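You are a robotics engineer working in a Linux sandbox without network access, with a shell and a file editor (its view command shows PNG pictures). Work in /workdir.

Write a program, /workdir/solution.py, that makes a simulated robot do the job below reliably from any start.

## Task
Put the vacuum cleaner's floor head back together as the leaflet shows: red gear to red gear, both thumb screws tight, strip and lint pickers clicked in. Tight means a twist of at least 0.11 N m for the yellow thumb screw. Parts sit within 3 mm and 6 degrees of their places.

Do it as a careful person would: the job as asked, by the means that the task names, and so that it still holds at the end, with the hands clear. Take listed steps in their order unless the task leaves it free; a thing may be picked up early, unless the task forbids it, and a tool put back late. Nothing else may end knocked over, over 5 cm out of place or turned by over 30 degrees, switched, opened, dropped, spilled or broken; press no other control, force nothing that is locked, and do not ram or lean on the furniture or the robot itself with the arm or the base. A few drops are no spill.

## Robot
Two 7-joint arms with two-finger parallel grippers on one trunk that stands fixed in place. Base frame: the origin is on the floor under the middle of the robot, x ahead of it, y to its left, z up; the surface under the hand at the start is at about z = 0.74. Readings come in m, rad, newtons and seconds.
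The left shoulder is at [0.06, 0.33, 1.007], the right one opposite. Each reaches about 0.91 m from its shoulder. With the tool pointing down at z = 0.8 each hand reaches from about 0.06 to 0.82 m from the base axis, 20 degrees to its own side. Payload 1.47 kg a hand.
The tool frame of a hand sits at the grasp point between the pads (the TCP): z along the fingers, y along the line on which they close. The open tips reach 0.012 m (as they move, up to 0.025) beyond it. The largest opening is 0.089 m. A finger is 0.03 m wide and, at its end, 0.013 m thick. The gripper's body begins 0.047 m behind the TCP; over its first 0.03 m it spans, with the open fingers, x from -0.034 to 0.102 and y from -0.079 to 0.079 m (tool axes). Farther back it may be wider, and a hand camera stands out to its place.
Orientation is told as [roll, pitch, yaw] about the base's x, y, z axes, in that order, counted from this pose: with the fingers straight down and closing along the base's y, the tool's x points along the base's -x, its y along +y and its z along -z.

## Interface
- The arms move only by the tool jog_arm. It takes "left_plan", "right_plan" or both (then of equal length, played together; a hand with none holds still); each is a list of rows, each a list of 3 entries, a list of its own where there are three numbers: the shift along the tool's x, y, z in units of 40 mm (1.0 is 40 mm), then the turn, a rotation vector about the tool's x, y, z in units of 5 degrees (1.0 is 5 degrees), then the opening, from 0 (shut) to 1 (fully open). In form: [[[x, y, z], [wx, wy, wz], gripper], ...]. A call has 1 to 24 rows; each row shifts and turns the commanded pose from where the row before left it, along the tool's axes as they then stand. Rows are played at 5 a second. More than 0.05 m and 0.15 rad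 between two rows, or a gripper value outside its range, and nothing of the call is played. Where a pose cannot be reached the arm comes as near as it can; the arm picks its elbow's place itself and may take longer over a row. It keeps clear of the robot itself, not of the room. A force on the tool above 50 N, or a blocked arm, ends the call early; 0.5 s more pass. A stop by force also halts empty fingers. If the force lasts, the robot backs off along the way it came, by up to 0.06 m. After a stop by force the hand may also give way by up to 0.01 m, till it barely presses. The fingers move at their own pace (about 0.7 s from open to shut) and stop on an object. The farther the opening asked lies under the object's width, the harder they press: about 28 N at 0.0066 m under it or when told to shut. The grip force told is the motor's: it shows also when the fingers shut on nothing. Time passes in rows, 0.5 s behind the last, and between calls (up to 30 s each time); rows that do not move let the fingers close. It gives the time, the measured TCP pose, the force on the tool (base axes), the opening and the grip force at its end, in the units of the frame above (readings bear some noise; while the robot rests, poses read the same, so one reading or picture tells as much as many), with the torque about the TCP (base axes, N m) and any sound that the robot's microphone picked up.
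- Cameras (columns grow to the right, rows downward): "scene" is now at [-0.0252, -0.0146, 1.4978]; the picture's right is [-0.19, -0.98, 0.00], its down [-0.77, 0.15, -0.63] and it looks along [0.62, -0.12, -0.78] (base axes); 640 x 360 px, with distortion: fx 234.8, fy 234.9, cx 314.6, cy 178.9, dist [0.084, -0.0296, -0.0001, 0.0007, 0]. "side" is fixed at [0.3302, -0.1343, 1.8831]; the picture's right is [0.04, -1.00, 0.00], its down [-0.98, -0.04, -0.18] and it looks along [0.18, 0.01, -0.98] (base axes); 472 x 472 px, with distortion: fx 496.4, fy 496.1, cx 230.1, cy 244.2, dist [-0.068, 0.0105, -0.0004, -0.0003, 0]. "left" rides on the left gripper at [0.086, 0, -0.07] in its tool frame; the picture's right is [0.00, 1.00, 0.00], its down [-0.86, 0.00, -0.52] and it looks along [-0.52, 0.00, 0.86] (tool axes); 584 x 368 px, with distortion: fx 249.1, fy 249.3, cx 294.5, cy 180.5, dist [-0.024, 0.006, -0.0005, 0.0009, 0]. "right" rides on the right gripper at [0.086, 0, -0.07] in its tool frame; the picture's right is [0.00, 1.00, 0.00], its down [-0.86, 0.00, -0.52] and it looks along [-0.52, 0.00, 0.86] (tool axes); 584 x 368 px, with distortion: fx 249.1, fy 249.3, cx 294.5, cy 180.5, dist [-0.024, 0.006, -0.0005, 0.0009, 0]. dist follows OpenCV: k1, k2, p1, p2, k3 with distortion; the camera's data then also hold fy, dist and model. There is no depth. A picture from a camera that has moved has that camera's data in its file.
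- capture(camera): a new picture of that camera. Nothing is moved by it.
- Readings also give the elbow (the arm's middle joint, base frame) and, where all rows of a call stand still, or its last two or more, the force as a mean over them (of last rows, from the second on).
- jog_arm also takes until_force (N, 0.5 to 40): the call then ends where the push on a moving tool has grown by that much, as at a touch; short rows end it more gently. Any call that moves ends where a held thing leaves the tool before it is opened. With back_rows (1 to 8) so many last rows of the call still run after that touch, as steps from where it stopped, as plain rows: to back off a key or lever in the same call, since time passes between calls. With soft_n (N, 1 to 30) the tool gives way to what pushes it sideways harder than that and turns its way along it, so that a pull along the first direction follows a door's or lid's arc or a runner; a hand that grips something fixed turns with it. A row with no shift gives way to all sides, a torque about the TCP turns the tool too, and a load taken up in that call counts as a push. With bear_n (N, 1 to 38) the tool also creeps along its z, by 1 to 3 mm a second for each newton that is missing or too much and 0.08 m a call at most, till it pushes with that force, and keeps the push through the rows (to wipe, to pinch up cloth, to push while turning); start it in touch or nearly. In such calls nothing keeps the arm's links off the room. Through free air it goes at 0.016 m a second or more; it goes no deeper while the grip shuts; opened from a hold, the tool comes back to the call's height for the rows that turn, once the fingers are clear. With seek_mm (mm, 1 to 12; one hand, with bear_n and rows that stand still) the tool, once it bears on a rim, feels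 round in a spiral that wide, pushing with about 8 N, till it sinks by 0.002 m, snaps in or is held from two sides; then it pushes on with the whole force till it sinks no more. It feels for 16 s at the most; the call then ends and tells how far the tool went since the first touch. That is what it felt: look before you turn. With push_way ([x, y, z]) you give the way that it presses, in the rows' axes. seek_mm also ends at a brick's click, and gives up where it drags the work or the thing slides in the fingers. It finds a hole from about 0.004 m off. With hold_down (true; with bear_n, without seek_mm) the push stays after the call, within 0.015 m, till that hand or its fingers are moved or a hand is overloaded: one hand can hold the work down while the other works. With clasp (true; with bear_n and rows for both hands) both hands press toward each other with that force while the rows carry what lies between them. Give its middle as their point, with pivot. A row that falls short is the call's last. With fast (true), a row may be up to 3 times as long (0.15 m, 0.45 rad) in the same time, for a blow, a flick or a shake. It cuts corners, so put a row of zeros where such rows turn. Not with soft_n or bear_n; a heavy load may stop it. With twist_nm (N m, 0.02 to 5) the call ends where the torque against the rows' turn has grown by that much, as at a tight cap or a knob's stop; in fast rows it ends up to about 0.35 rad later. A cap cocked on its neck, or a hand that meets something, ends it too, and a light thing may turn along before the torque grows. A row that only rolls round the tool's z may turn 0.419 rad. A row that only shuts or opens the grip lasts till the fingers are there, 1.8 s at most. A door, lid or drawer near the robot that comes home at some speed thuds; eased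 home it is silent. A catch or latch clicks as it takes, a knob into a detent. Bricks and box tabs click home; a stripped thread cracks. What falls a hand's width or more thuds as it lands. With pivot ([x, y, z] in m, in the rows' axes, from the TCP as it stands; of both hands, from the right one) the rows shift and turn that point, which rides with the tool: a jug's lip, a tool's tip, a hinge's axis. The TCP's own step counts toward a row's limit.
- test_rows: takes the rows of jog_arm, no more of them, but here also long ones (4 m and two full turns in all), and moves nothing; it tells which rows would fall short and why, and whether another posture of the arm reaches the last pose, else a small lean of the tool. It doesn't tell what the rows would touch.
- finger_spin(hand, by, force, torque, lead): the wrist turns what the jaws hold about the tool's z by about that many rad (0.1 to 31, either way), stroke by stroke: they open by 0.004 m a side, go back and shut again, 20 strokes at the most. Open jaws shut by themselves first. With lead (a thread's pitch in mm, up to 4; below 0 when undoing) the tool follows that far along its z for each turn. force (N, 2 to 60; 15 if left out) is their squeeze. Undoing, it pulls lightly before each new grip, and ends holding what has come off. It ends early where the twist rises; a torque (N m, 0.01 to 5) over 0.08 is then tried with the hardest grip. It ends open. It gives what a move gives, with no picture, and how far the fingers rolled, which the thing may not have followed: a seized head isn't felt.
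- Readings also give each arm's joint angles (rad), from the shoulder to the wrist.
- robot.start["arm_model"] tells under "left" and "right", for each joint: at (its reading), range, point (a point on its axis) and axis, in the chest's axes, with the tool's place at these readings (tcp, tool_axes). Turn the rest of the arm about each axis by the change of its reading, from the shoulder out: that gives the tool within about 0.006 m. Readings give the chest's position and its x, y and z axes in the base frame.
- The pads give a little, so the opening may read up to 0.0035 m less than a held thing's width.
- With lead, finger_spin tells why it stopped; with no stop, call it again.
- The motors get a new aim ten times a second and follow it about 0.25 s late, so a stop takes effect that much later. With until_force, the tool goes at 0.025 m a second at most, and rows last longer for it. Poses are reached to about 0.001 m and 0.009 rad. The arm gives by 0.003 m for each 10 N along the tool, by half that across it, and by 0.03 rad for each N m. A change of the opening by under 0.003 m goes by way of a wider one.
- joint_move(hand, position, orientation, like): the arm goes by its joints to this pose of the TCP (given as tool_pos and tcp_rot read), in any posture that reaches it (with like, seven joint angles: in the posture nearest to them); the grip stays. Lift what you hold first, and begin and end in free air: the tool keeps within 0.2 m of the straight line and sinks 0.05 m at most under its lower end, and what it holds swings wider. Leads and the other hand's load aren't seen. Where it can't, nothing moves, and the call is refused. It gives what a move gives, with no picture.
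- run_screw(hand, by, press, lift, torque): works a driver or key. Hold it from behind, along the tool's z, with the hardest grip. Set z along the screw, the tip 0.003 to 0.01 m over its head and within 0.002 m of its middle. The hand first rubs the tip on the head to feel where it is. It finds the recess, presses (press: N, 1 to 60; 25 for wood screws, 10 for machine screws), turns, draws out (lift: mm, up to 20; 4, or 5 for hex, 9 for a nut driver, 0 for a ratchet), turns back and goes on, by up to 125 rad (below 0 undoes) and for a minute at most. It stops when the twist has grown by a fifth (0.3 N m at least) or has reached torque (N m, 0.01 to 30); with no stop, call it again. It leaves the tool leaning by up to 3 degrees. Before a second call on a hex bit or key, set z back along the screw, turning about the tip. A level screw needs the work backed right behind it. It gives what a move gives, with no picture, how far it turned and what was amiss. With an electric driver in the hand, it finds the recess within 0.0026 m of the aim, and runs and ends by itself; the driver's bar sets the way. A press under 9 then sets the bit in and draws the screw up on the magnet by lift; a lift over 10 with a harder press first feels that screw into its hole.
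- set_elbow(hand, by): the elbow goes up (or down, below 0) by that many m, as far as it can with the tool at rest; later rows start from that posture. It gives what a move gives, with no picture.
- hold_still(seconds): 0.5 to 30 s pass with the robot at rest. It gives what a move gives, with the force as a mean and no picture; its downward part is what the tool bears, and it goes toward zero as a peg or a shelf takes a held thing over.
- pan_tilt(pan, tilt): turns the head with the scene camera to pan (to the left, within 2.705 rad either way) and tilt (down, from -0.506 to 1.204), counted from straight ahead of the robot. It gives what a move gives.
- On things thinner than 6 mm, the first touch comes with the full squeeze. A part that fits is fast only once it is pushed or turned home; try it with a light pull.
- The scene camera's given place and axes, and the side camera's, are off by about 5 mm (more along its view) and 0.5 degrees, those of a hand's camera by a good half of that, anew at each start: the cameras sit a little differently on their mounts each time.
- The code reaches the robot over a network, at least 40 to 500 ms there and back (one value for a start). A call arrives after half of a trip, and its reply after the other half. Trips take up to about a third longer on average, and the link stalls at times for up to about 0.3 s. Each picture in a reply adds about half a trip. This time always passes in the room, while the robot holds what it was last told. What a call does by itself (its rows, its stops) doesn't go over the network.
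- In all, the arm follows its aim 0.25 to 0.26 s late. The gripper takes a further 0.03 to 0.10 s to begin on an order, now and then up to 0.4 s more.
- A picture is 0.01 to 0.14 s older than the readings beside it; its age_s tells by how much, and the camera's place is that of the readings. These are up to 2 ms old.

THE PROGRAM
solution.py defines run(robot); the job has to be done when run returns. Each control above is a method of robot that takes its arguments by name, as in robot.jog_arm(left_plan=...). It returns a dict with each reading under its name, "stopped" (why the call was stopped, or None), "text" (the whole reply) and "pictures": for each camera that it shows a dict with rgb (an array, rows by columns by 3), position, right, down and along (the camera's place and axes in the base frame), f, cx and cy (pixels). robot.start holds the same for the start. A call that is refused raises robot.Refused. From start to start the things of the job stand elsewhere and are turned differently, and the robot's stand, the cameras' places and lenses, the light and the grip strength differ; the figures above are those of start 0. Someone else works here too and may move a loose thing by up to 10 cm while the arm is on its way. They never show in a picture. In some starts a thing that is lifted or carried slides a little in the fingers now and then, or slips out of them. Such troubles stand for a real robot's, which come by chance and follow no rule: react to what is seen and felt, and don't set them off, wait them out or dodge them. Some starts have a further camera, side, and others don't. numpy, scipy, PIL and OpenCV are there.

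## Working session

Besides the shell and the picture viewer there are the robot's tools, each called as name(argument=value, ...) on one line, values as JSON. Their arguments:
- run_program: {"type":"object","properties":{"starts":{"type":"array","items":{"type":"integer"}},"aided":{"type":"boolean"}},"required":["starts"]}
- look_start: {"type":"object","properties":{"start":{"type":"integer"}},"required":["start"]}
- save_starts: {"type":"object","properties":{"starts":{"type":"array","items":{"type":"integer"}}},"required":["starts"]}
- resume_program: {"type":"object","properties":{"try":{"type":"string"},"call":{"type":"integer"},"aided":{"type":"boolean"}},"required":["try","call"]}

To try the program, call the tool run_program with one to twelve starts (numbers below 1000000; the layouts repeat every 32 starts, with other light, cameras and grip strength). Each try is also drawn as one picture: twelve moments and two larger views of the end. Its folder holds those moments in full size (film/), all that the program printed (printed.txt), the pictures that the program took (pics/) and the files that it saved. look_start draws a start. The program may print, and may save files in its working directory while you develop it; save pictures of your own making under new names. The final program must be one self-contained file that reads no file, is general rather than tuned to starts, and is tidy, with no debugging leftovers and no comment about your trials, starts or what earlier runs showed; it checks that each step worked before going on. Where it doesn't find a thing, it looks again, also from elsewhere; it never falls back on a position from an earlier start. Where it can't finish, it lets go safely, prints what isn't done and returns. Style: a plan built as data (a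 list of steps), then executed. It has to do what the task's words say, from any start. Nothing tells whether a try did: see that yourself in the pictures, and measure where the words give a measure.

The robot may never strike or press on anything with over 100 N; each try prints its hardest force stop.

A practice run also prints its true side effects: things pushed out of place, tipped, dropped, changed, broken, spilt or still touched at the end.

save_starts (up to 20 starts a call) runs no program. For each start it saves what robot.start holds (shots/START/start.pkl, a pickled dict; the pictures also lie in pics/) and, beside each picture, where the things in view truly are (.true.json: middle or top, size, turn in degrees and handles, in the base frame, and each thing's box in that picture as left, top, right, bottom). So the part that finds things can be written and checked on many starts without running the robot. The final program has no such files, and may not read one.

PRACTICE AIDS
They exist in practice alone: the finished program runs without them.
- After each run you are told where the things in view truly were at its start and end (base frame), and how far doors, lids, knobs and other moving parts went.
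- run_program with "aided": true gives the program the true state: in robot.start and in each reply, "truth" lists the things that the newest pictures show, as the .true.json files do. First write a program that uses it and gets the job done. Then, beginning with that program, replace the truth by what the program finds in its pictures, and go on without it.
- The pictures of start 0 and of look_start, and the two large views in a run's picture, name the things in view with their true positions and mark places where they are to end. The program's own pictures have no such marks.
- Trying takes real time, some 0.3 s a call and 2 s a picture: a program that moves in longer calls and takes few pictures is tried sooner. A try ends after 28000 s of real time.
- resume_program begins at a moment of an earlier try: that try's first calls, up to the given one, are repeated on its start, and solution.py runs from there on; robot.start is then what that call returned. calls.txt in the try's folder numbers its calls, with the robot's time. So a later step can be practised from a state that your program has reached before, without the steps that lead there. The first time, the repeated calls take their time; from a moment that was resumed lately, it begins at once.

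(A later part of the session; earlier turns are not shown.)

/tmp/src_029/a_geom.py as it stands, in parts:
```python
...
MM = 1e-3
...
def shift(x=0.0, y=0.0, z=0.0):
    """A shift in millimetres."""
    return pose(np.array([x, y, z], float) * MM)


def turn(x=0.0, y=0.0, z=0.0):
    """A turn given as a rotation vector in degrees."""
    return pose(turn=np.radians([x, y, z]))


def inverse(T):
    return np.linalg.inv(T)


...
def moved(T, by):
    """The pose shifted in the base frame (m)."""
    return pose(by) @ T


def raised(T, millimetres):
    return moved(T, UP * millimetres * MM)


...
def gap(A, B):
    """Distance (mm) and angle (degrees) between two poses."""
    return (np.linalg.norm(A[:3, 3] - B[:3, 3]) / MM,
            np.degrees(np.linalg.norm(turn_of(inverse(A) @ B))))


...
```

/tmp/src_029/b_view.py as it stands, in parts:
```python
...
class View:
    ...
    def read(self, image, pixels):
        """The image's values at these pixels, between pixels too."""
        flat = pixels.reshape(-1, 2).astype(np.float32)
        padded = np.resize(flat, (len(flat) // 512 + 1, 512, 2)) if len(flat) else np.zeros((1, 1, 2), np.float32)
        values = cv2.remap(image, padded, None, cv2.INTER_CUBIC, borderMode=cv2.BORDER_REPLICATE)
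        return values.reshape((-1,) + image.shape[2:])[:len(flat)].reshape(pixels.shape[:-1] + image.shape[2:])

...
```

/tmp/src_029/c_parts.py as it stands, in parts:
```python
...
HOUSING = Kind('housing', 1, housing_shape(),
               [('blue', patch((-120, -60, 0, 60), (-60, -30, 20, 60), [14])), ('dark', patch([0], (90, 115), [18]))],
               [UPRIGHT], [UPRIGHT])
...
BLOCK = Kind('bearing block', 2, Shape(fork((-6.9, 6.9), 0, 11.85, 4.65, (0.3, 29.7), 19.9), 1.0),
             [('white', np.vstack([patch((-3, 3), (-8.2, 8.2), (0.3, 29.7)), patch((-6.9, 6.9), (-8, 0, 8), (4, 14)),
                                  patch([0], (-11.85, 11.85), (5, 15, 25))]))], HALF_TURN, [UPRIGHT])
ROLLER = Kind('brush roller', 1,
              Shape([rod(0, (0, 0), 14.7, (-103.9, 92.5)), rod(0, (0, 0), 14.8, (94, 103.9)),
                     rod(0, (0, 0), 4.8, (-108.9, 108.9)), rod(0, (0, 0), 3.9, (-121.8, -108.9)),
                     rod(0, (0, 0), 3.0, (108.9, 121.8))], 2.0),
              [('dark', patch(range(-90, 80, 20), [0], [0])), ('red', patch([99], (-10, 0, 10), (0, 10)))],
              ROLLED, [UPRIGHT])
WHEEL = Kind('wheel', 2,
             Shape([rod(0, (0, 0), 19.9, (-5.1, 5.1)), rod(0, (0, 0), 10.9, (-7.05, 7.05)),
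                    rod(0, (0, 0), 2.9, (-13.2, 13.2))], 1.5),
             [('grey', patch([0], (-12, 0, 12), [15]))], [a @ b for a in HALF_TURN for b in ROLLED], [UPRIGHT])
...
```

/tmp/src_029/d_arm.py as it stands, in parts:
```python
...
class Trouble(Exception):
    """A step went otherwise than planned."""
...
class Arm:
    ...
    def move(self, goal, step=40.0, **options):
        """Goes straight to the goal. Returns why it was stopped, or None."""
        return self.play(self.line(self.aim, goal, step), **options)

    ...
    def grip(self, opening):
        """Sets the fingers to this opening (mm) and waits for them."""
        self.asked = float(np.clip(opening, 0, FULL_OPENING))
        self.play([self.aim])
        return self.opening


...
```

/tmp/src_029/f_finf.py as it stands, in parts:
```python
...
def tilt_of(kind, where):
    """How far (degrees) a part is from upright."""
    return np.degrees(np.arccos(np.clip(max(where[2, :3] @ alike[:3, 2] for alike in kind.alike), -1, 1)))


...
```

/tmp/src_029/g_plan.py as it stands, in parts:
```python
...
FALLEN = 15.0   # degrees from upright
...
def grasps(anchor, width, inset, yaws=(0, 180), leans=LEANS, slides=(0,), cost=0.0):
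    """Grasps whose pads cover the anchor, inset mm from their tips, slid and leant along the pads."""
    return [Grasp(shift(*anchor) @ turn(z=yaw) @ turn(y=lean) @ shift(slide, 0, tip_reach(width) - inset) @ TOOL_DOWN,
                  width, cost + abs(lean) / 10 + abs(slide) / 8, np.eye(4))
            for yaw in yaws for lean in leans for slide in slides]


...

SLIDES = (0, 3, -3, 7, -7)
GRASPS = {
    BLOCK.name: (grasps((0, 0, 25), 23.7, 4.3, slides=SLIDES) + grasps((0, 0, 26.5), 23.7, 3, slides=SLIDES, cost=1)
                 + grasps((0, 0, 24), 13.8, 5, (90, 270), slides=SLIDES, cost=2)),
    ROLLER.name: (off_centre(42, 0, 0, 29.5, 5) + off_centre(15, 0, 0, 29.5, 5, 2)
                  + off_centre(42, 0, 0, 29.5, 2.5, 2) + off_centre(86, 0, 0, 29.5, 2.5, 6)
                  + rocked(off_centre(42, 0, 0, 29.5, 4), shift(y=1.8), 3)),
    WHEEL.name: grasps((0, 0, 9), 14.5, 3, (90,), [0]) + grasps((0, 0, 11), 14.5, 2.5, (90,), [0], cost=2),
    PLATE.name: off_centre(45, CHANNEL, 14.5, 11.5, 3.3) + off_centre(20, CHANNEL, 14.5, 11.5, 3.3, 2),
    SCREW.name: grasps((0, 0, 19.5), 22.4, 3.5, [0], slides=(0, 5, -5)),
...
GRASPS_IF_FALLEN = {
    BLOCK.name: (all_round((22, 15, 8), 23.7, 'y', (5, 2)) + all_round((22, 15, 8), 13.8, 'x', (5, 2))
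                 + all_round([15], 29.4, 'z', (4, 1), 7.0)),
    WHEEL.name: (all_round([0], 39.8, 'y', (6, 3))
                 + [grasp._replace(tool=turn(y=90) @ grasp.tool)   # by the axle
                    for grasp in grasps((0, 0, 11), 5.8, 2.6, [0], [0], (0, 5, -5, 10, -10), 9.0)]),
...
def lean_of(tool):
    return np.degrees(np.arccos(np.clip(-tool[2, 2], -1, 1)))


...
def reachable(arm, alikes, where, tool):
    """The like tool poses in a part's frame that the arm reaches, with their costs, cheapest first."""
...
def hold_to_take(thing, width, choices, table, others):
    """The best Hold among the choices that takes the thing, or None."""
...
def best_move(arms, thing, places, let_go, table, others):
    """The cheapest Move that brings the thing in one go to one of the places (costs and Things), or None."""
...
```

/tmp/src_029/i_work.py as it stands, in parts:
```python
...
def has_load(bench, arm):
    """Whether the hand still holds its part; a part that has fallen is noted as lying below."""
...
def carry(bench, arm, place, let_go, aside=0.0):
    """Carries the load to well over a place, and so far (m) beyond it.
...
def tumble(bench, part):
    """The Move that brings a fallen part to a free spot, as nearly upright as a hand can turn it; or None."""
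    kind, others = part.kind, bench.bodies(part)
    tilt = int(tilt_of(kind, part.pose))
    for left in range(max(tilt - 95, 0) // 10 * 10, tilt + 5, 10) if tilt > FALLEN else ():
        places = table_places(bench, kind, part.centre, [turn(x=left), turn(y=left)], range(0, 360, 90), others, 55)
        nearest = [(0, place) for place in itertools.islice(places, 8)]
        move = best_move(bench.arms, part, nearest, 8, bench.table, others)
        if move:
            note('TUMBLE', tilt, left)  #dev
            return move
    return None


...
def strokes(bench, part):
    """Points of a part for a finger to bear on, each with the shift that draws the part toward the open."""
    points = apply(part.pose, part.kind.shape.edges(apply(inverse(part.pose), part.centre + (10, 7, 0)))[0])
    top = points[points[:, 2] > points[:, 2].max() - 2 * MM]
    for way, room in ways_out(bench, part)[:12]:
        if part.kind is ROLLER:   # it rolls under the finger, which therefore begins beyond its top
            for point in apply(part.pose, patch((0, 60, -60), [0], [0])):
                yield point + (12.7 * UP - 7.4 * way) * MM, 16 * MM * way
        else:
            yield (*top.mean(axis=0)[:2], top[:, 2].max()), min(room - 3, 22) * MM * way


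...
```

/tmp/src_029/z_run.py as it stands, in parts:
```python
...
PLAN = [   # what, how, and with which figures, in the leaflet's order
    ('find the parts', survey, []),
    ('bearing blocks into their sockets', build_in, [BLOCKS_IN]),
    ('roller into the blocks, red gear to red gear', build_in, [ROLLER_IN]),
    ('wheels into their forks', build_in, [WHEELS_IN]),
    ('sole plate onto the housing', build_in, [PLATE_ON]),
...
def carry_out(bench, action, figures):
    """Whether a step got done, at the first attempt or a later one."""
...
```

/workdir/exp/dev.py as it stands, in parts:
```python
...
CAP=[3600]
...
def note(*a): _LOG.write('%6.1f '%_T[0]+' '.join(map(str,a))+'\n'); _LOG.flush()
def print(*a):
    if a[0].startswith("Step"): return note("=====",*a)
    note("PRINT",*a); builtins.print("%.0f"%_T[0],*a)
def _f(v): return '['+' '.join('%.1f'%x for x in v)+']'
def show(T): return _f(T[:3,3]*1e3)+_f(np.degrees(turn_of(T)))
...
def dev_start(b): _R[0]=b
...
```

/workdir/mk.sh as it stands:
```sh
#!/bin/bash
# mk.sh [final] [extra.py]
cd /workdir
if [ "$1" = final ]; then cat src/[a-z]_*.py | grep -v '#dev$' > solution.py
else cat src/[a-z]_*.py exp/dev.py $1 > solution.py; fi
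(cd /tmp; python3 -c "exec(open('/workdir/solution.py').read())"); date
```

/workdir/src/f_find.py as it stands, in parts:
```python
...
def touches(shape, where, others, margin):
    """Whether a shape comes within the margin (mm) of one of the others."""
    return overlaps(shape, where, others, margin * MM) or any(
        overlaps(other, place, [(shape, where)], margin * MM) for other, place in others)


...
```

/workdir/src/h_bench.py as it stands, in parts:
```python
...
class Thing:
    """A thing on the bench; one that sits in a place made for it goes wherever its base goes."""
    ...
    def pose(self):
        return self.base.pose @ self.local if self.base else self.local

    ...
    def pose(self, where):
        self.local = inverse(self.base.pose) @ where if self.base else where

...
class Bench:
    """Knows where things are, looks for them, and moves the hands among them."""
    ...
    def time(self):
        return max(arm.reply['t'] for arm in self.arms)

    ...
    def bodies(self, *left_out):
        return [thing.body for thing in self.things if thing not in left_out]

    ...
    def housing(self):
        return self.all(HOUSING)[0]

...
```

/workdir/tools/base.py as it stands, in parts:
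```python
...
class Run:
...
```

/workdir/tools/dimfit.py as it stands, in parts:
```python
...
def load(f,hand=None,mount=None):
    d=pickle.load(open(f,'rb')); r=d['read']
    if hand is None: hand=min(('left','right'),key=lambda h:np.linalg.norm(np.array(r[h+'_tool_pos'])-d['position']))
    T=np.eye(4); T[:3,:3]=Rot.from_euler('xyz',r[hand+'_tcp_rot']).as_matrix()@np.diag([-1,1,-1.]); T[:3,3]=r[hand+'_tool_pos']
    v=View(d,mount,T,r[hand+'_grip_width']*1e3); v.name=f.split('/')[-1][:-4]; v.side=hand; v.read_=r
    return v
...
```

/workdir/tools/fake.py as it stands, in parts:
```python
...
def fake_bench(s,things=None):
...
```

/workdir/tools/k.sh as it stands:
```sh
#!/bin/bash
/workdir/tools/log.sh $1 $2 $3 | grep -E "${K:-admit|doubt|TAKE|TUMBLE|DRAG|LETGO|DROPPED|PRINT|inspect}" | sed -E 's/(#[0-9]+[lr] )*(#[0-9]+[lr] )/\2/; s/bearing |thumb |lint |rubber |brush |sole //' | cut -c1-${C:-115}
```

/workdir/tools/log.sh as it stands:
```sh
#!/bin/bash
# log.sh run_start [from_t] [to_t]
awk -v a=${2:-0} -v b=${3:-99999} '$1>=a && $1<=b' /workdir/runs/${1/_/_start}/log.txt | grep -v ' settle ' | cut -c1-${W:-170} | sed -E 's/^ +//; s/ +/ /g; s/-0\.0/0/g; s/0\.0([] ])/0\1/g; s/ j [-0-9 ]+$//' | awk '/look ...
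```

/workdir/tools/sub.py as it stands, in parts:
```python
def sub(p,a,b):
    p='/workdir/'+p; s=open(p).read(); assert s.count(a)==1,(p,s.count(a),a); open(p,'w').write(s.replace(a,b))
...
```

```bash
cd /workdir; cat > /tmp/gen.py <<'E'
exec(open('/workdir/tools/fake.py').read())
R=Run('031_start140'); v=R[44]
H=[t for t in v.things if t.kind is HOUSING][0]
obs=[t.body for t in v.things if t.kind in (HOUSING,ROLLER,BLOCK)]
rng=np.random.default_rng(int(sys.argv[1])); out=[]
def free(W): return not touches(WHEEL.shape,W,obs,0.0)
t0=time.time()
while time.time()-t0<100:
    W=H.pose@shift(rng.uniform(-125,125),rng.uniform(5,62),62)@turn(z=rng.uniform(0,180))@turn(y=rng.normal(0,30))
    while free(raised(W,-1.5)): W=raised(W,-1.5)
    for k in range(700):
        s=rng.choice((.3,1,2)); d=rng.normal(0,s,3); d[2]=-abs(d[2])*.4+.03
        N=pose(W[:3,3]+d*MM)@turn(*rng.normal(0,3*s,3))@pose(-W[:3,3])@W
        if free(N): W=N
    L=inverse(H.pose)@W
    if abs(L[0,3])<.132 and abs(L[1,3])<.068: out.append(L)
pickle.dump(out,open(f'/tmp/wheels{sys.argv[1]}.pkl','wb')); print(len(out))
E
export OMP_NUM_THREADS=1; python3 /tmp/gen.py 1 & python3 /tmp/gen.py 2; wait
cat > /tmp/t5.py <<'E'
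exec(open('/workdir/tools/fake.py').read())
R=Run('031_start140'); v=R[44]
things=[t for t in v.things]; b=fake_bench(140,things); H=b.housing
real=[pose(np.array(p)*MM,np.radians(r)) for p,r in (((448.0,24.2,765.1),(-29.4,-11.1,-135.9)),((445.1,27.0,765.2),(-7.7,22.3,37.4)),((447.0,26.2,763.7),(-36.5,-17.3,-125.1)),((446.3,28.3,763.7),(-18.4,31.3,58.9)))]
S=real+[H.pose@L for f in ('1','2') for L in pickle.load(open(f'/tmp/wheels{f}.pkl','rb'))]
def first(th,G):
    for g in sorted(G,key=lambda g:g.cost):
        for arm in b.arms:
            h=hold_to_take(th,g.width,reachable(arm,WHEEL.alike,th.pose,g.rock@g.tool),b.table,b.bodies())
            if h: return '%s w%.0f c%.1f+%.1f lean %.0f rock %.0f'%(arm.side[0],g.width,g.cost,h.cost,lean_of(th.pose@h.tool),gap(g.rock,np.eye(4))[1])
    return None
k=int(sys.argv[1]); n=[0,0]
for i,W in list(enumerate(S))[k::2][:24]:
    th=Thing(WHEEL,W); t=time.time(); r=first(th,GRASPS['wheel']+(GRASPS_IF_FALLEN['wheel'] if tilt_of(WHEEL,W)>FALLEN else [])); n[r is None]+=1
    if r is None or i<4 or len(sys.argv)>2 and 'w10' in r: print(i,_f((inverse(H.pose)@W)[:3,3]*1e3),'tilt %.0f'%tilt_of(WHEEL,W),r,'%.1fs'%(time.time()-t),flush=True)
print(n)
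E
timeout 250 python3 /tmp/t5.py 0 > /tmp/a.txt & timeout 250 python3 /tmp/t5.py 1 > /tmp/b.txt; wait; cat /tmp/a.txt /tmp/b.txt
```

```text
158
169
0 [75.1 18.8 25.1] tilt 24 None 13.0s
2 [77.1 19.9 23.7] tilt 33 None 18.1s
8 [-86.1 35.6 22.6] tilt 43 None 18.5s
10 [85.8 40.9 23.1] tilt 40 None 18.9s
18 [90.3 47.8 24.4] tilt 0 None 0.2s
24 [-86.7 39.7 24.4] tilt 4 None 0.2s
26 [-62.7 15.2 24.4] tilt 3 None 0.2s
28 [-88.5 22.2 17.8] tilt 65 None 17.0s
30 [-85.0 51.1 24.4] tilt 1 None 0.2s
34 [68.1 9.2 24.4] tilt 4 None 0.2s
36 [-32.5 22.2 24.5] tilt 2 None 0.2s
38 [79.1 29.1 24.4] tilt 2 None 0.2s
40 [85.5 37.6 23.5] tilt 38 None 14.8s
42 [66.8 17.3 23.0] tilt 41 None 17.1s
[10, 14]
1 [77.8 21.8 25.2] tilt 23 None 14.1s
3 [79.1 20.7 23.7] tilt 35 None 13.1s
7 [-103.3 17.7 22.9] tilt 41 None 15.1s
11 [-106.8 16.8 22.9] tilt 41 None 16.5s
19 [-107.1 20.2 24.4] tilt 1 None 0.2s
21 [86.1 45.4 23.2] tilt 40 None 19.1s
25 [-90.7 21.1 17.6] tilt 65 None 17.1s
27 [66.5 16.9 23.2] tilt 39 None 15.1s
35 [85.9 46.0 22.7] tilt 42 None 21.2s
```

```bash
cd /workdir; cp -r src /tmp/src_031; cat > /tmp/p.py <<'E'
exec(open('/workdir/tools/sub.py').read())
sub('src/g_plan.py','''SLIDES = (0, 3, -3, 7, -7)
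''','''def by_the_tyre(height, cost):
    """Pinches of a wheel's top, for one that stands among walls; the pads right a wheel that leans."""
    return [grasp._replace(cost=grasp.cost + abs(angle) / 8, rock=turn(y=angle) @ shift(-17 * np.sin(np.radians(angle))))
            for angle in (0, 14, -14, 27, -27, 40, -40)
            for grasp in grasps((0, 0, height), 11, 3, (90,), [0], (0, 7, -7), cost)]


SLIDES = (0, 3, -3, 7, -7)
''')
sub('src/g_plan.py','''    WHEEL.name: grasps((0, 0, 9), 14.5, 3, (90,), [0]) + grasps((0, 0, 11), 14.5, 2.5, (90,), [0], cost=2),
''','''    WHEEL.name: (grasps((0, 0, 9), 14.5, 3, (90,), [0]) + grasps((0, 0, 11), 14.5, 2.5, (90,), [0], cost=2)
                 + by_the_tyre(15, 6) + by_the_tyre(17, 8)),
''')
sub('src/i_work.py','''min(room - 3, 22) * MM * way''','''np.clip(room - 3, 8, 22) * MM * way''')
sub('src/i_work.py','''    for left in range(max(tilt - 95, 0) // 10 * 10, tilt + 5, 10) if tilt > FALLEN else ():
''','''    aloft = Thing(kind, raised(part.pose, 60))
    if tilt <= FALLEN or not best_move(bench.arms, part, [(0, aloft)], 0, bench.table, others):
        return None
    for left in range(max(tilt - 95, 0) // 10 * 10, tilt + 5, 10):
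''')
E
python3 /tmp/p.py; export OMP_NUM_THREADS=1; timeout 250 python3 /tmp/t5.py 0 1 > /tmp/a.txt & timeout 250 python3 /tmp/t5.py 1 1 > /tmp/b.txt; wait; sed -i "s/'w10'/'w11'/" /tmp/t5.py;  cat /tmp/a.txt /tmp/b.txt; cat exp/e12.py
```

```text
0 [75.1 18.8 25.1] tilt 24 r w11 c8.6+4.7 lean 21 rock 14 14.6s
2 [77.1 19.9 23.7] tilt 33 r w11 c9.4+1.4 lean 10 rock 27 12.7s
26 [-62.7 15.2 24.4] tilt 3 None 2.7s
28 [-88.5 22.2 17.8] tilt 65 None 14.1s
[22, 2]
1 [77.8 21.8 25.2] tilt 23 r w11 c8.6+3.2 lean 21 rock 14 14.6s
3 [79.1 20.7 23.7] tilt 35 r w11 c10.2+1.6 lean 12 rock 27 13.1s
25 [-90.7 21.1 17.6] tilt 65 None 15.6s
CAP[0]=1500
_RNG=[None]; _DROPS={}; DROP=[()]
_play=Arm.play
def _drop_play(self,aims,**o):
    if _RNG[0] is None: _RNG[0]=np.random.default_rng(int(self.robot.start['left_tool_pos'][0]*1e5))
    rng=_RNG[0]; L=self.load
    if L and L.kind in DROP[0] and len(aims)>10 and not o and _DROPS.get(L.kind.name,0)<L.kind.count and not getattr(L,'rolled',0):
        L.rolled=1; _DROPS[L.kind.name]=_DROPS.get(L.kind.name,0)+1
        k=int(rng.integers(max(2,len(aims)//4),len(aims)-2))
        r=_play(self,aims[:k])
        if r: return r
        rows=self._rows(aims[k:k+3])
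        for row in rows[1:]: row[2]=(L.width+7)/89
        self.call('jog_arm',**{self.side+'_plan':rows}); self.resync()
        note('LETGO',L.kind.name,show(self.pose@L.held))
        self.asked=L.width+7
        _play(self,[raised(self.aim,15)]); self.grip(0)
        return 'let go in practice'
    return _play(self,aims,**o)
Arm.play=_drop_play
def turn_home(b,s,t): pass
MODES=__MODES__
def run(robot):
    bench=Bench(robot); dev_start(bench)
    if not carry_out(bench,survey,[]): return
    c=apply(bench.housing.pose,np.array([0,.028,0]))[:2]*1e3
    steps,drops=MODES[min(MODES,key=lambda k:np.linalg.norm(c-k))]
    DROP[0]=[PLAN[i][2][0].kind for i in drops]
    for i in steps:
        title,action,figures=PLAN[i]
        note('=====',title)
        if not carry_out(bench,action,figures):
            print('Not done:',title); break
    else: print('all done')
    for arm in bench.arms: attempt(bench.park,arm)
```

```bash
cd /workdir; cat > exp/e13.py <<'E'
CAP[0]=900
_RNG=[None]; _N=[0]
_insert=insert
def insert(bench,arm,seat,seating):
    if _RNG[0] is None: _RNG[0]=np.random.default_rng(int(arm.robot.start['left_tool_pos'][0]*1e5))
    rng=_RNG[0]
    if _N[0]<3 and arm.load.width==14.5:
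        _N[0]+=1
        H=bench.housing.pose
        carry(bench,arm,H@seat,3)
        d=np.array([np.sign(seat[0,3])*rng.choice((-24,24,30,45)),rng.uniform(-24,-8),-18])*MM
        arm.move(moved(arm.aim,H[:3,:3]@d)@shift(z=25)@turn(x=rng.uniform(-12,12))@shift(z=-25))
        arm.grip(36); note('LETGO',show(inverse(H)@arm.pose@arm.load.held))
        arm.move(raised(arm.aim,30)); arm.grip(0); has_load(bench,arm)
        raise Trouble('let go in practice')
    return _insert(bench,arm,seat,seating)
def run(robot):
    bench=Bench(robot); dev_start(bench)
    if not carry_out(bench,survey,[]): return
    title,action,figures=PLAN[3]
    note('=====',title)
    print('all done' if carry_out(bench,action,figures) else 'Not done')
E
./mk.sh exp/e13.py
```

```text
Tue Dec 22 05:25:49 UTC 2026
```

run_program(starts=[140,129,135,137,143,147,148,151], aided=true)

```text
start 140: the program ran to its end; ended at 901 s after 557 calls; force stops 3, the hardest at 50 N; side effects: none; picture: runs/032_start140/film.png
truly, at the start (base frame, m): vacuum head housing middle [0.435, -0.05, 0.757], turned 87.0 degrees; brush roller middle [0.655, -0.033, 0.77], turned -83.0 degrees; sole plate middle [0.502, -0.411, 0.749], turned 109.0 degrees; white bearing block middle [0.313, 0.204, 0.755], turned 56.0 degrees; grey wheel middle [0.493, 0.309, 0.768], turned -85.0 degrees; white bearing block middle [0.642, 0.235, 0.755], turned -78.0 degrees; grey wheel middle [0.5, 0.239, 0.768], turned -85.0 degrees; rubber strip middle [0.604, -0.039, 0.754], turned -83.0 degrees; yellow thumb screw middle [0.439, 0.146, 0.752], turned 33.0 degrees; red lint picker middle [0.392, 0.385, 0.747], turned 86.0 degrees; yellow thumb screw middle [0.698, 0.306, 0.752],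 turned 144.0 degrees; red lint picker middle [0.371, 0.223, 0.747], turned 100.0 degrees; roller stand middle [0.634, -0.036, 0.756], turned -83.0 degrees; wheel holder middle [0.473, 0.272, 0.755], turned -85.0 degrees; leaflet middle [0.843, -0.03, 0.873], turned -91.0 degrees
truly, at the end (base frame, m): vacuum head housing middle [0.435, -0.05, 0.757], turned 87.0 degrees; brush roller middle [0.655, -0.033, 0.77], turned -83.0 degrees; sole plate middle [0.502, -0.411, 0.749], turned 109.0 degrees; white bearing block middle [0.313, 0.204, 0.755], turned 56.0 degrees; grey wheel middle [0.444, -0.025, 0.757], turned 75.0 degrees; white bearing block middle [0.642, 0.235, 0.755], turned -78.0 degrees; grey wheel middle [0.441, -0.066, 0.757], turned -98.0 degrees; rubber strip middle [0.604, -0.039, 0.754], turned -83.0 degrees; yellow thumb screw middle [0.439, 0.146, 0.752], turned 33.0 degrees; red lint picker middle [0.392, 0.385, 0.747], turned 86.0 degrees; yellow thumb screw middle [0.698, 0.306, 0.752], turned 144.0 degrees; red lint picker middle [0.371, 0.223, 0.747], turned 100.0 degrees; roller stand middle [0.634, -0.036, 0.756], turned -83.0 degrees; wheel holder middle [0.473, 0.272, 0.755], turned -85.0 degrees
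164   let go in practice
320   let go in practice
809   the wheel needs another grasp
901   dev time cap
901 Not done

start 129: the program ran to its end; ended at 901 s after 521 calls; force stops 0; side effects: none; picture: runs/032_start129/film.png
truly, at the start (base frame, m): vacuum head housing middle [0.359, -0.16, 0.757], turned -89.0 degrees; brush roller middle [0.557, -0.169, 0.77], turned -88.0 degrees; sole plate middle [0.39, -0.488, 0.749], turned 29.0 degrees; white bearing block middle [0.652, 0.181, 0.755], turned 143.0 degrees; grey wheel middle [0.452, 0.185, 0.768], turned -92.0 degrees; white bearing block middle [0.453, 0.266, 0.755], turned -36.0 degrees; grey wheel middle [0.449, 0.115, 0.768], turned -92.0 degrees; rubber strip middle [0.505, -0.172, 0.754], turned -88.0 degrees; yellow thumb screw middle [0.536, 0.128, 0.752], turned 58.0 degrees; red lint picker middle [0.318, 0.138, 0.747], turned -54.0 degrees; yellow thumb screw middle [0.374, 0.084, 0.757], turned -154.0 degrees; red lint picker middle [0.226, -0.025, 0.747], turned 79.0 degrees; roller stand middle [0.535, -0.17, 0.756], turned -88.0 degrees; wheel holder middle [0.427, 0.151, 0.755], turned -92.0 degrees; leaflet middle [0.729, -0.137, 0.873], turned -88.0 degrees
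truly, at the end (base frame, m): vacuum head housing middle [0.359, -0.16, 0.757], turned -89.0 degrees; brush roller middle [0.557, -0.169, 0.77], turned -88.0 degrees; sole plate middle [0.39, -0.488, 0.749], turned 29.0 degrees; white bearing block middle [0.652, 0.181, 0.755], turned 143.0 degrees; grey wheel middle [0.36, -0.237, 0.764], turned -102.0 degrees; white bearing block middle [0.453, 0.266, 0.755], turned -36.0 degrees; grey wheel middle [0.349, -0.052, 0.764], turned -157.0 degrees; rubber strip middle [0.505, -0.172, 0.754], turned -88.0 degrees; yellow thumb screw middle [0.536, 0.128, 0.752], turned 58.0 degrees; red lint picker middle [0.318, 0.138, 0.747], turned -54.0 degrees; yellow thumb screw middle [0.374, 0.084, 0.757], turned -154.0 degrees; red lint picker middle [0.226, -0.025, 0.747], turned 79.0 degrees; roller stand middle [0.535, -0.17, 0.756], turned -88.0 degrees; leaflet middle [0.729, -0.137, 0.873], turned -88.0 degrees; wheel holder middle [0.427, 0.151, 0.755], turned -93.0 degrees
171   let go in practice
262   let go in practice
354   the fingers did not get the wheel
445   the fingers did not get the wheel
621   the fingers did not get the wheel
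796   the fingers did not get the wheel
901   dev time cap
901 Not done

start 135: the program ran to its end; ended at 901 s after 534 calls; force stops 0; side effects: none; picture: runs/032_start135/film.png
truly, at the start (base frame, m): vacuum head housing middle [0.459, -0.116, 0.757], turned -91.0 degrees; brush roller middle [0.731, -0.09, 0.755], turned 91.0 degrees; sole plate middle [0.524, -0.445, 0.749], turned 163.0 degrees; white bearing block middle [0.344, 0.252, 0.755], turned 27.0 degrees; grey wheel middle [0.609, 0.17, 0.768], turned -98.0 degrees; white bearing block middle [0.492, 0.161, 0.755], turned 25.0 degrees; grey wheel middle [0.598, 0.101, 0.768], turned -98.0 degrees; rubber strip middle [0.615, -0.156, 0.754], turned -85.0 degrees; yellow thumb screw middle [0.457, 0.091, 0.752], turned 48.0 degrees; red lint picker middle [0.409, 0.124, 0.747], turned -177.0 degrees; yellow thumb screw middle [0.425, 0.317, 0.752], turned 163.0 degrees; red lint picker middle [0.32, -0.019, 0.747], turned 94.0 degrees; roller stand middle [0.645, -0.154, 0.756], turned -85.0 degrees; wheel holder middle [0.58, 0.139, 0.755], turned -98.0 degrees; leaflet middle [0.843, -0.174, 0.873], turned -94.0 degrees
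truly, at the end (base frame, m): vacuum head housing middle [0.459, -0.116, 0.757], turned -91.0 degrees; brush roller middle [0.731, -0.09, 0.755], turned 91.0 degrees; sole plate middle [0.524, -0.445, 0.749], turned 163.0 degrees; white bearing block middle [0.344, 0.252, 0.755], turned 27.0 degrees; grey wheel middle [0.477, -0.205, 0.764], turned -132.0 degrees; white bearing block middle [0.492, 0.161, 0.755], turned 25.0 degrees; grey wheel middle [0.475, -0.031, 0.762], turned -88.0 degrees; rubber strip middle [0.615, -0.156, 0.754], turned -85.0 degrees; yellow thumb screw middle [0.457, 0.091, 0.752], turned 48.0 degrees; red lint picker middle [0.409, 0.124, 0.747], turned -177.0 degrees; yellow thumb screw middle [0.425, 0.317, 0.752], turned 163.0 degrees; red lint picker middle [0.32, -0.019, 0.747], turned 94.0 degrees; wheel holder middle [0.58, 0.139, 0.755], turned -98.0 degrees
159   let go in practice
263   let go in practice
342   the fingers did not get the wheel
415   the fingers did not get the wheel
546   the fingers did not get the wheel
901   dev time cap
901 Not done

start 137: the program ran to its end; ended at 902 s after 474 calls; force stops 0; side effects: none; picture: runs/032_start137/film.png
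truly, at the start (base frame, m): vacuum head housing middle [0.456, -0.237, 0.757], turned -89.0 degrees; brush roller middle [0.658, -0.169, 0.77], turned -85.0 degrees; sole plate middle [0.507, -0.556, 0.749], turned 52.0 degrees; white bearing block middle [0.646, 0.211, 0.755], turned 117.0 degrees; grey wheel middle [0.528, 0.073, 0.768], turned -86.0 degrees; white bearing block middle [0.545, 0.141, 0.755], turned 71.0 degrees; grey wheel middle [0.532, 0.003, 0.768], turned -86.0 degrees; rubber strip middle [0.606, -0.173, 0.754], turned -85.0 degrees; yellow thumb screw middle [0.644, 0.107, 0.752], turned -47.0 degrees; red lint picker middle [0.587, 0.07, 0.747], turned 93.0 degrees; yellow thumb screw middle [0.392, 0.006, 0.752], turned 126.0 degrees; red lint picker middle [0.348, -0.018, 0.747], turned 102.0 degrees; wheel holder middle [0.506, 0.037, 0.755], turned -86.0 degrees; roller stand middle [0.636, -0.17, 0.756], turned -85.0 degrees
truly, at the end (base frame, m): vacuum head housing middle [0.456, -0.237, 0.757], turned -89.0 degrees; brush roller middle [0.658, -0.169, 0.77], turned -85.0 degrees; sole plate middle [0.507, -0.556, 0.749], turned 52.0 degrees; white bearing block middle [0.646, 0.211, 0.755], turned 117.0 degrees; grey wheel middle [0.45, -0.235, 0.757], turned 180.0 degrees; white bearing block middle [0.545, 0.141, 0.755], turned 71.0 degrees; grey wheel middle [0.472, -0.147, 0.764], turned -99.0 degrees; rubber strip middle [0.606, -0.173, 0.754], turned -85.0 degrees; yellow thumb screw middle [0.644, 0.107, 0.752], turned -47.0 degrees; red lint picker middle [0.587, 0.07, 0.747], turned 93.0 degrees; yellow thumb screw middle [0.392, 0.006, 0.752], turned 126.0 degrees; red lint picker middle [0.348, -0.018, 0.747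], turned 102.0 degrees; roller stand middle [0.636, -0.17, 0.756], turned -85.0 degrees; leaflet middle [0.827, -0.298, 0.873], turned -95.0 degrees
169   let go in practice
260   let go in practice
354   the fingers did not get the wheel
431   the fingers did not get the wheel
574   the fingers did not get the wheel
717   the fingers did not get the wheel
902   dev time cap
902 Not done

start 143: the program ran to its end; ended at 900 s after 508 calls; force stops 0; side effects: none; picture: runs/032_start143/film.png
truly, at the start (base frame, m): vacuum head housing middle [0.462, -0.179, 0.757], turned -89.0 degrees; brush roller middle [0.671, -0.174, 0.77], turned -85.0 degrees; sole plate middle [0.521, -0.536, 0.749], turned -55.0 degrees; white bearing block middle [0.36, 0.04, 0.755], turned -67.0 degrees; grey wheel middle [0.597, 0.112, 0.768], turned -87.0 degrees; white bearing block middle [0.323, -0.181, 0.755], turned -161.0 degrees; grey wheel middle [0.601, 0.042, 0.768], turned -87.0 degrees; rubber strip middle [0.619, -0.179, 0.754], turned -85.0 degrees; yellow thumb screw middle [0.67, 0.043, 0.752], turned -14.0 degrees; red lint picker middle [0.479, 0.131, 0.747], turned -60.0 degrees; yellow thumb screw middle [0.42, 0.005, 0.752], turned 163.0 degrees; red lint picker middle [0.395, 0.19, 0.747], turned 118.0 degrees; wheel holder middle [0.575, 0.076, 0.755], turned -87.0 degrees; roller stand middle [0.649, -0.176, 0.756], turned -85.0 degrees
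truly, at the end (base frame, m): vacuum head housing middle [0.464, -0.171, 0.757], turned -88.0 degrees; brush roller middle [0.671, -0.174, 0.77], turned -85.0 degrees; sole plate middle [0.521, -0.536, 0.749], turned -55.0 degrees; white bearing block middle [0.36, 0.04, 0.755], turned -67.0 degrees; grey wheel middle [0.457, -0.175, 0.757], turned 97.0 degrees; white bearing block middle [0.323, -0.181, 0.755], turned -161.0 degrees; grey wheel middle [0.475, -0.085, 0.762], turned -90.0 degrees; rubber strip middle [0.619, -0.179, 0.754], turned -85.0 degrees; yellow thumb screw middle [0.67, 0.043, 0.752], turned -14.0 degrees; red lint picker middle [0.479, 0.131, 0.747], turned -60.0 degrees; yellow thumb screw middle [0.42, 0.005, 0.752], turned 163.0 degrees; red lint picker middle [0.395, 0.19, 0.747], turned 118.0 degrees; wheel holder middle [0.575, 0.076, 0.755], turned -87.0 degrees; leaflet middle [0.827, -0.128, 0.873], turned -88.0 degrees; roller stand middle [0.649, -0.176, 0.756], turned -85.0 degrees
154   let go in practice
259   let go in practice
340   the fingers did not get the wheel
425   the fingers did not get the wheel
573   the fingers did not get the wheel
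900   dev time cap
900 Not done

start 147: the program ran to its end; ended at 901 s after 568 calls; force stops 0; side effects: none; picture: runs/032_start147/film.png
truly, at the start (base frame, m): vacuum head housing middle [0.455, -0.247, 0.757], turned -90.0 degrees; brush roller middle [0.668, -0.258, 0.77], turned -94.0 degrees; sole plate middle [0.51, -0.58, 0.749], turned 29.0 degrees; white bearing block middle [0.345, 0.014, 0.755], turned -50.0 degrees; grey wheel middle [0.519, 0.056, 0.768], turned -81.0 degrees; white bearing block middle [0.611, 0.061, 0.755], turned 95.0 degrees; grey wheel middle [0.53, -0.013, 0.768], turned -81.0 degrees; rubber strip middle [0.617, -0.254, 0.754], turned -94.0 degrees; yellow thumb screw middle [0.627, -0.057, 0.752], turned 8.0 degrees; red lint picker middle [0.421, 0.147, 0.747], turned 82.0 degrees; yellow thumb screw middle [0.318, -0.195, 0.752], turned -44.0 degrees; red lint picker middle [0.396, -0.042, 0.747], turned -110.0 degrees; wheel holder middle [0.501, 0.018, 0.755], turned -81.0 degrees; roller stand middle [0.647, -0.256, 0.756], turned -94.0 degrees; leaflet middle [0.839, -0.221, 0.873], turned -91.0 degrees
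truly, at the end (base frame, m): vacuum head housing middle [0.455, -0.247, 0.757], turned -90.0 degrees; brush roller middle [0.668, -0.258, 0.77], turned -94.0 degrees; sole plate middle [0.51, -0.58, 0.749], turned 29.0 degrees; white bearing block middle [0.345, 0.014, 0.755], turned -50.0 degrees; grey wheel middle [0.457, -0.154, 0.764], turned -99.0 degrees; white bearing block middle [0.611, 0.061, 0.755], turned 95.0 degrees; grey wheel middle [0.451, -0.21, 0.764], turned 58.0 degrees; rubber strip middle [0.617, -0.254, 0.754], turned -94.0 degrees; yellow thumb screw middle [0.704, -0.077, 0.751], turned 72.0 degrees; red lint picker middle [0.421, 0.147, 0.747], turned 82.0 degrees; yellow thumb screw middle [0.318, -0.195, 0.752], turned -44.0 degrees; red lint picker middle [0.396, -0.042, 0.747], turned -110.0 degrees; wheel holder middle [0.5, 0.017, 0.755], turned -80.0 degrees
172   let go in practice
260   let go in practice
320   the fingers did not get the wheel
376   the fingers did not get the wheel
488   the fingers did not get the wheel
626   the fingers did not get the wheel
901   dev time cap
901 Not done

start 148: the program ran to its end; ended at 901 s after 582 calls; force stops 0; side effects: none; picture: runs/032_start148/film.png
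truly, at the start (base frame, m): vacuum head housing middle [0.522, -0.125, 0.757], turned 88.0 degrees; brush roller middle [0.72, -0.167, 0.77], turned -89.0 degrees; sole plate middle [0.623, -0.446, 0.749], turned -175.0 degrees; white bearing block middle [0.727, 0.086, 0.755], turned 140.0 degrees; grey wheel middle [0.64, 0.139, 0.768], turned -93.0 degrees; white bearing block middle [0.455, 0.176, 0.755], turned -71.0 degrees; grey wheel middle [0.637, 0.069, 0.768], turned -93.0 degrees; rubber strip middle [0.668, -0.168, 0.754], turned -89.0 degrees; yellow thumb screw middle [0.524, 0.205, 0.752], turned 47.0 degrees; red lint picker middle [0.736, 0.147, 0.747], turned -71.0 degrees; yellow thumb screw middle [0.461, 0.121, 0.752], turned 108.0 degrees; red lint picker middle [0.669, 0.238, 0.747], turned -93.0 degrees; wheel holder middle [0.615, 0.106, 0.755], turned -93.0 degrees; roller stand middle [0.698, -0.167, 0.756], turned -89.0 degrees
truly, at the end (base frame, m): vacuum head housing middle [0.522, -0.125, 0.757], turned 88.0 degrees; brush roller middle [0.72, -0.167, 0.77], turned -89.0 degrees; sole plate middle [0.623, -0.446, 0.749], turned -175.0 degrees; white bearing block middle [0.727, 0.086, 0.755], turned 140.0 degrees; grey wheel middle [0.53, -0.199, 0.764], turned 21.0 degrees; white bearing block middle [0.455, 0.176, 0.755], turned -71.0 degrees; grey wheel middle [0.512, -0.042, 0.764], turned -76.0 degrees; rubber strip middle [0.668, -0.168, 0.754], turned -89.0 degrees; yellow thumb screw middle [0.524, 0.205, 0.752], turned 47.0 degrees; red lint picker middle [0.736, 0.147, 0.747], turned -71.0 degrees; yellow thumb screw middle [0.461, 0.121, 0.752], turned 108.0 degrees; red lint picker middle [0.669, 0.238, 0.747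], turned -93.0 degrees; wheel holder middle [0.615, 0.105, 0.755], turned -93.0 degrees
157   let go in practice
244   let go in practice
304   the fingers did not get the wheel
365   the fingers did not get the wheel
479   the fingers did not get the wheel
598   the fingers did not get the wheel
900   dev time cap
900 Not done

start 151: the program ran to its end; ended at 906 s after 540 calls; force stops 0; side effects: none; picture: runs/032_start151/film.png
truly, at the start (base frame, m): vacuum head housing middle [0.476, -0.088, 0.757], turned -91.0 degrees; brush roller middle [0.704, -0.07, 0.77], turned -100.0 degrees; sole plate middle [0.608, -0.468, 0.749], turned 82.0 degrees; white bearing block middle [0.636, 0.305, 0.755], turned -116.0 degrees; grey wheel middle [0.639, 0.205, 0.768], turned -97.0 degrees; white bearing block middle [0.431, 0.221, 0.755], turned 117.0 degrees; grey wheel middle [0.631, 0.136, 0.768], turned -97.0 degrees; rubber strip middle [0.653, -0.061, 0.754], turned -100.0 degrees; yellow thumb screw middle [0.49, 0.16, 0.752], turned -73.0 degrees; red lint picker middle [0.494, 0.262, 0.747], turned -107.0 degrees; yellow thumb screw middle [0.709, 0.196, 0.752], turned 94.0 degrees; red lint picker middle [0.743, 0.137, 0.747], turned -142.0 degrees; roller stand middle [0.682, -0.066, 0.756], turned -100.0 degrees; wheel holder middle [0.612, 0.173, 0.755], turned -97.0 degrees
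truly, at the end (base frame, m): vacuum head housing middle [0.476, -0.088, 0.757], turned -91.0 degrees; brush roller middle [0.704, -0.07, 0.77], turned -100.0 degrees; sole plate middle [0.608, -0.468, 0.749], turned 82.0 degrees; white bearing block middle [0.636, 0.305, 0.755], turned -116.0 degrees; grey wheel middle [0.461, -0.14, 0.764], turned -176.0 degrees; white bearing block middle [0.431, 0.221, 0.755], turned 117.0 degrees; grey wheel middle [0.469, 0.023, 0.764], turned 173.0 degrees; rubber strip middle [0.653, -0.061, 0.754], turned -100.0 degrees; yellow thumb screw middle [0.49, 0.16, 0.752], turned -73.0 degrees; red lint picker middle [0.494, 0.262, 0.747], turned -107.0 degrees; yellow thumb screw middle [0.709, 0.196, 0.752], turned 94.0 degrees; red lint picker middle [0.743, 0.137, 0.747], turned -142.0 degrees
159   let go in practice
258   let go in practice
341   the fingers did not get the wheel
427   the fingers did not get the wheel
538   the fingers did not get the wheel
906   dev time cap
906 Not done
```

```bash
cd /workdir; grep -h "bad grip" runs/032*/log.txt | cut -c1-100; export K="admit wheel \[[0-9. -]*\]\[[0-9. -]*\] 0|TAKE|TUMBLE|DRAG|bad grip|shut|STOP"; tools/k.sh 032_140 170 900; grep -n "STOP" runs/032_start140/log.txt | cut -c1-200 | head
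```

```text
 351.3    bad grip [0.2 0.1 -0.5][-0.2 0.0 -0.1] F [-0.0 0.3 0.0] w 14.0  
 442.4    bad grip [-0.6 0.9 -0.0][0.1 -0.0 0.3] F [0.1 0.1 0.1] w 13.9  
 616.7    bad grip [-0.2 -0.3 0.3][-0.1 0.0 -0.3] F [-0.4 -0.2 0.1] w 14.1  
 792.8    bad grip [-0.2 0.0 -0.0][0.0 -0.0 0.2] F [-0.2 0.1 0.1] w 14.0  
 339.7    bad grip [-0.4 0.0 -0.4][-0.0 -0.1 -0.2] F [-0.1 0.3 0.5] w 13.8  
 411.9    bad grip [0.1 0.1 -0.2][-0.1 -0.3 -0.0] F [0.1 0.0 -0.1] w 14.1  
 543.2    bad grip [-0.0 0.4 0.6][0.0 -0.0 0.1] F [0.0 -0.1 0.2] w 14.1  
 350.8    bad grip [0.1 0.3 -0.5][-0.1 -0.4 -0.4] F [-0.1 -0.0 -0.1] w 13.6  
 427.9    bad grip [-0.2 0.2 0.5][0.0 -0.1 0.1] F [-0.3 -0.1 0.2] w 14.0  
 570.6    bad grip [0.1 0.4 -1.1][-0.0 -0.2 -0.0] F [-0.1 -0.1 -0.2] w 13.9  
 713.5    bad grip [0.1 0.5 -0.2][-0.2 -0.1 0.0] F [0.2 0.1 -0.1] w 14.3  
 337.1    bad grip [0.1 0.4 1.6][-0.0 0.1 -0.2] F [-0.0 -0.1 1.3] w 0.0  STOP
 421.4    bad grip [1.1 1.7 2.2][0.2 -0.2 -0.2] F [-0.1 0.5 2.8] w 0.0  
 569.9    bad grip [0.1 -0.3 2.1][0.2 -0.1 0.1] F [-0.0 -0.4 2.5] w 0.0  
 316.8    bad grip [-0.8 -0.1 0.6][-0.2 0.1 -0.1] F [0.1 -0.3 0.0] w 14.1  
 373.2    bad grip [-0.2 0.3 -0.5][-0.2 -0.1 0.2] F [-0.3 0.1 0.2] w 14.4  
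 484.8    bad grip [-0.2 -0.6 -0.3][0.1 0.1 -0.0] F [-0.0 0.1 0.0] w 14.1  
 623.6    bad grip [-0.2 0.1 0.2][-0.1 -0.1 0.1] F [0.1 0.1 0.2] w 13.9  
 301.0    bad grip [-0.2 0.2 -0.2][-0.1 0.2 0.0] F [-0.3 0.1 0.3] w 14.0  
 361.9    bad grip [0.2 -0.1 0.3][0.2 0.1 0.2] F [0.0 0.1 0.6] w 14.1  
 476.0    bad grip [-0.3 0.1 -0.7][0.0 -0.0 -0.2] F [-0.1 -0.1 0.5] w 14.1  
 595.1    bad grip [0.0 -0.3 -0.4][-0.1 0.1 0.3] F [-0.1 0.1 -0.1] w 14.1  
 338.6    bad grip [-0.3 -0.3 -0.2][-0.2 -0.0 -0.0] F [-0.2 -0.1 -0.0] w 13.8  
 423.9    bad grip [0.7 0.0 0.2][0.3 -0.0 -0.0] F [0.2 0.2 0.0] w 14.1  
 535.0    bad grip [0.4 -0.5 -0.4][-0.2 0.2 0.1] F [-0.0 -0.2 -0.1] w 13.9  
256.8 admit wheel [440.5 -30.3 757.8][43.2 57.1 -65.1] 0.81
256.8 TAKE wheel left cost 0.7 lean 0 w 14 [498.7 239.2 768.0][0 0 -84.4]
300 shut [-0.2 0.6 -0.3][0 -0.2 0.1] F [0 0.2 0.5] w 15.7 
775.0 admit wheel [441.1 -65.8 757.6][-56.3 -48.9 -85.7] 0.41
775.0 TUMBLE 67 40
775.0 TAKE wheel right cost 18.0 lean 23 w 6 [440.5 -30.3 757.8][43.2 57.1 -65.1]
821.1 DRAG wheel right [7.7 -2.1 0] lean 0
858.5 on top [1.7 -0.1 -0.3][-0.1 0.2 0.1] F [-0.8 0.4 0.3] w 0 ['hardest press of base, trunk or arm so far: 55 N'
161: 858.5    on top [1.7 -0.1 -0.3][-0.1 0.2 0.1] F [-0.8 0.4 0.3] w 0.0 ['hardest press of base, trunk or arm so far: 55 N', 'stops so far: 5, the hardest at 50 N'] STOP
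```

```bash
cd /workdir; grep -n -i "stop\|block" runs/032_start140/calls.txt | head -20; tools/log.sh 032_140 320 860 | cut -c1-170 | grep -v "^ *[0-9.]* confirm" | head -60
```

```text
#27l 324.8 housing [-0.7 0.2 0][0 0 0] 0.71
#28r #29r #30r #31r 351.7 inspect wheel [356.6 -45.7 783.0][0 0 80]
351.7 doubt wheel [500.3 240.7 768.0][0 0 -84.8] nest 0.24
#32r #33r #34r 379.8 inspect wheel [434.9 -27.9 779.0][0 0 80]
379.8 doubt wheel [497.5 241.4 768.0][0 0 -84.8] nest 0.31
#35r #36r #37r 407.0 inspect wheel [450.4 46.8 777.0][0 0 0]
407.0 doubt wheel [496.5 305.4 768.0][0 0 -84.9] nest 0.21
407.0 doubt wheel [497.5 241.4 768.0][0 0 -84.8] nest 0.31
#38l #39l #40l 437.6 inspect wheel [497.5 241.4 768.0][0 0 -84.8]
#41r #42r #43r #44r 472.9 inspect wheel [444.2 -71.2 754.0][0 0 100]
472.9 doubt wheel [440.7 -65.8 757.8][-56.0 -48.9 -85.4] 0.40
#45r #46r #47r #48r 503.8 inspect wheel [425.9 -44.7 772.0][0 0 0]
#49r #50r #51r 532.5 inspect wheel [419.5 -83.5 754.0][0 0 0]
532.5 doubt wheel [440.8 -65.7 757.7][-55.8 -48.9 -85.3] 0.42
#52l #53l 554.8 confirm wheel holder [-0.9 0.2 0][0 0 -0.1] 0.71 (wide 0.71)
#54r #55r #56r #57l 583.8 confirm wheel holder [0 -0.1 0][0 0 0] 0.62 (wide 0.62)
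#58l 589.1 confirm wheel holder [-0.1 0.5 0][0 0 0] 0.72 (wide 0.72)
#59l 593.4 confirm wheel holder [0.5 -0.5 0][0 0 0.1] 0.58 (wide 0.58)
#60r #61l #62l #63l #64l 641.2 inspect wheel [814.2 245.9 752.0][0 0 20]
#65l #66l #67l 665.2 inspect wheel [674.2 449.1 752.0][0 0 40]
#68r #69r #70r #71r #72r #73r #74r 744.3 inspect wheel [967.9 -538.7 752.0][0 0 160]
744.3 doubt wheel [440.8 -65.7 757.7][-55.8 -48.9 -85.3] 0.42
#75r #76r #77r 775.0 inspect wheel [440.8 -65.7 757.7][0 0 -97.5]
775.0 admit wheel [441.1 -65.8 757.6][-56.3 -48.9 -85.7] 0.41
775.0 TUMBLE 67 40
775.0 TAKE wheel right cost 18.0 lean 23 w 6 [440.5 -30.3 757.8][43.2 57.1 -65.1]
#78r 809.1 confirm wheel [3.4 5.2 0][0 0 -22.4] 0.83 (wide 0.83)
809.1 PRINT the wheel needs another grasp
#79r 821.1 housing [0.1 -0.1 0][0 0 0.1] 0.81
821.1 DRAG wheel right [7.7 -2.1 0] lean 0
858.5 on top [1.7 -0.1 -0.3][-0.1 0.2 0.1] F [-0.8 0.4 0.3] w 0 ['hardest press of base, trunk or arm so far: 55 N', 'stops so far: 5, the hardest at 50 N'] STOP
```

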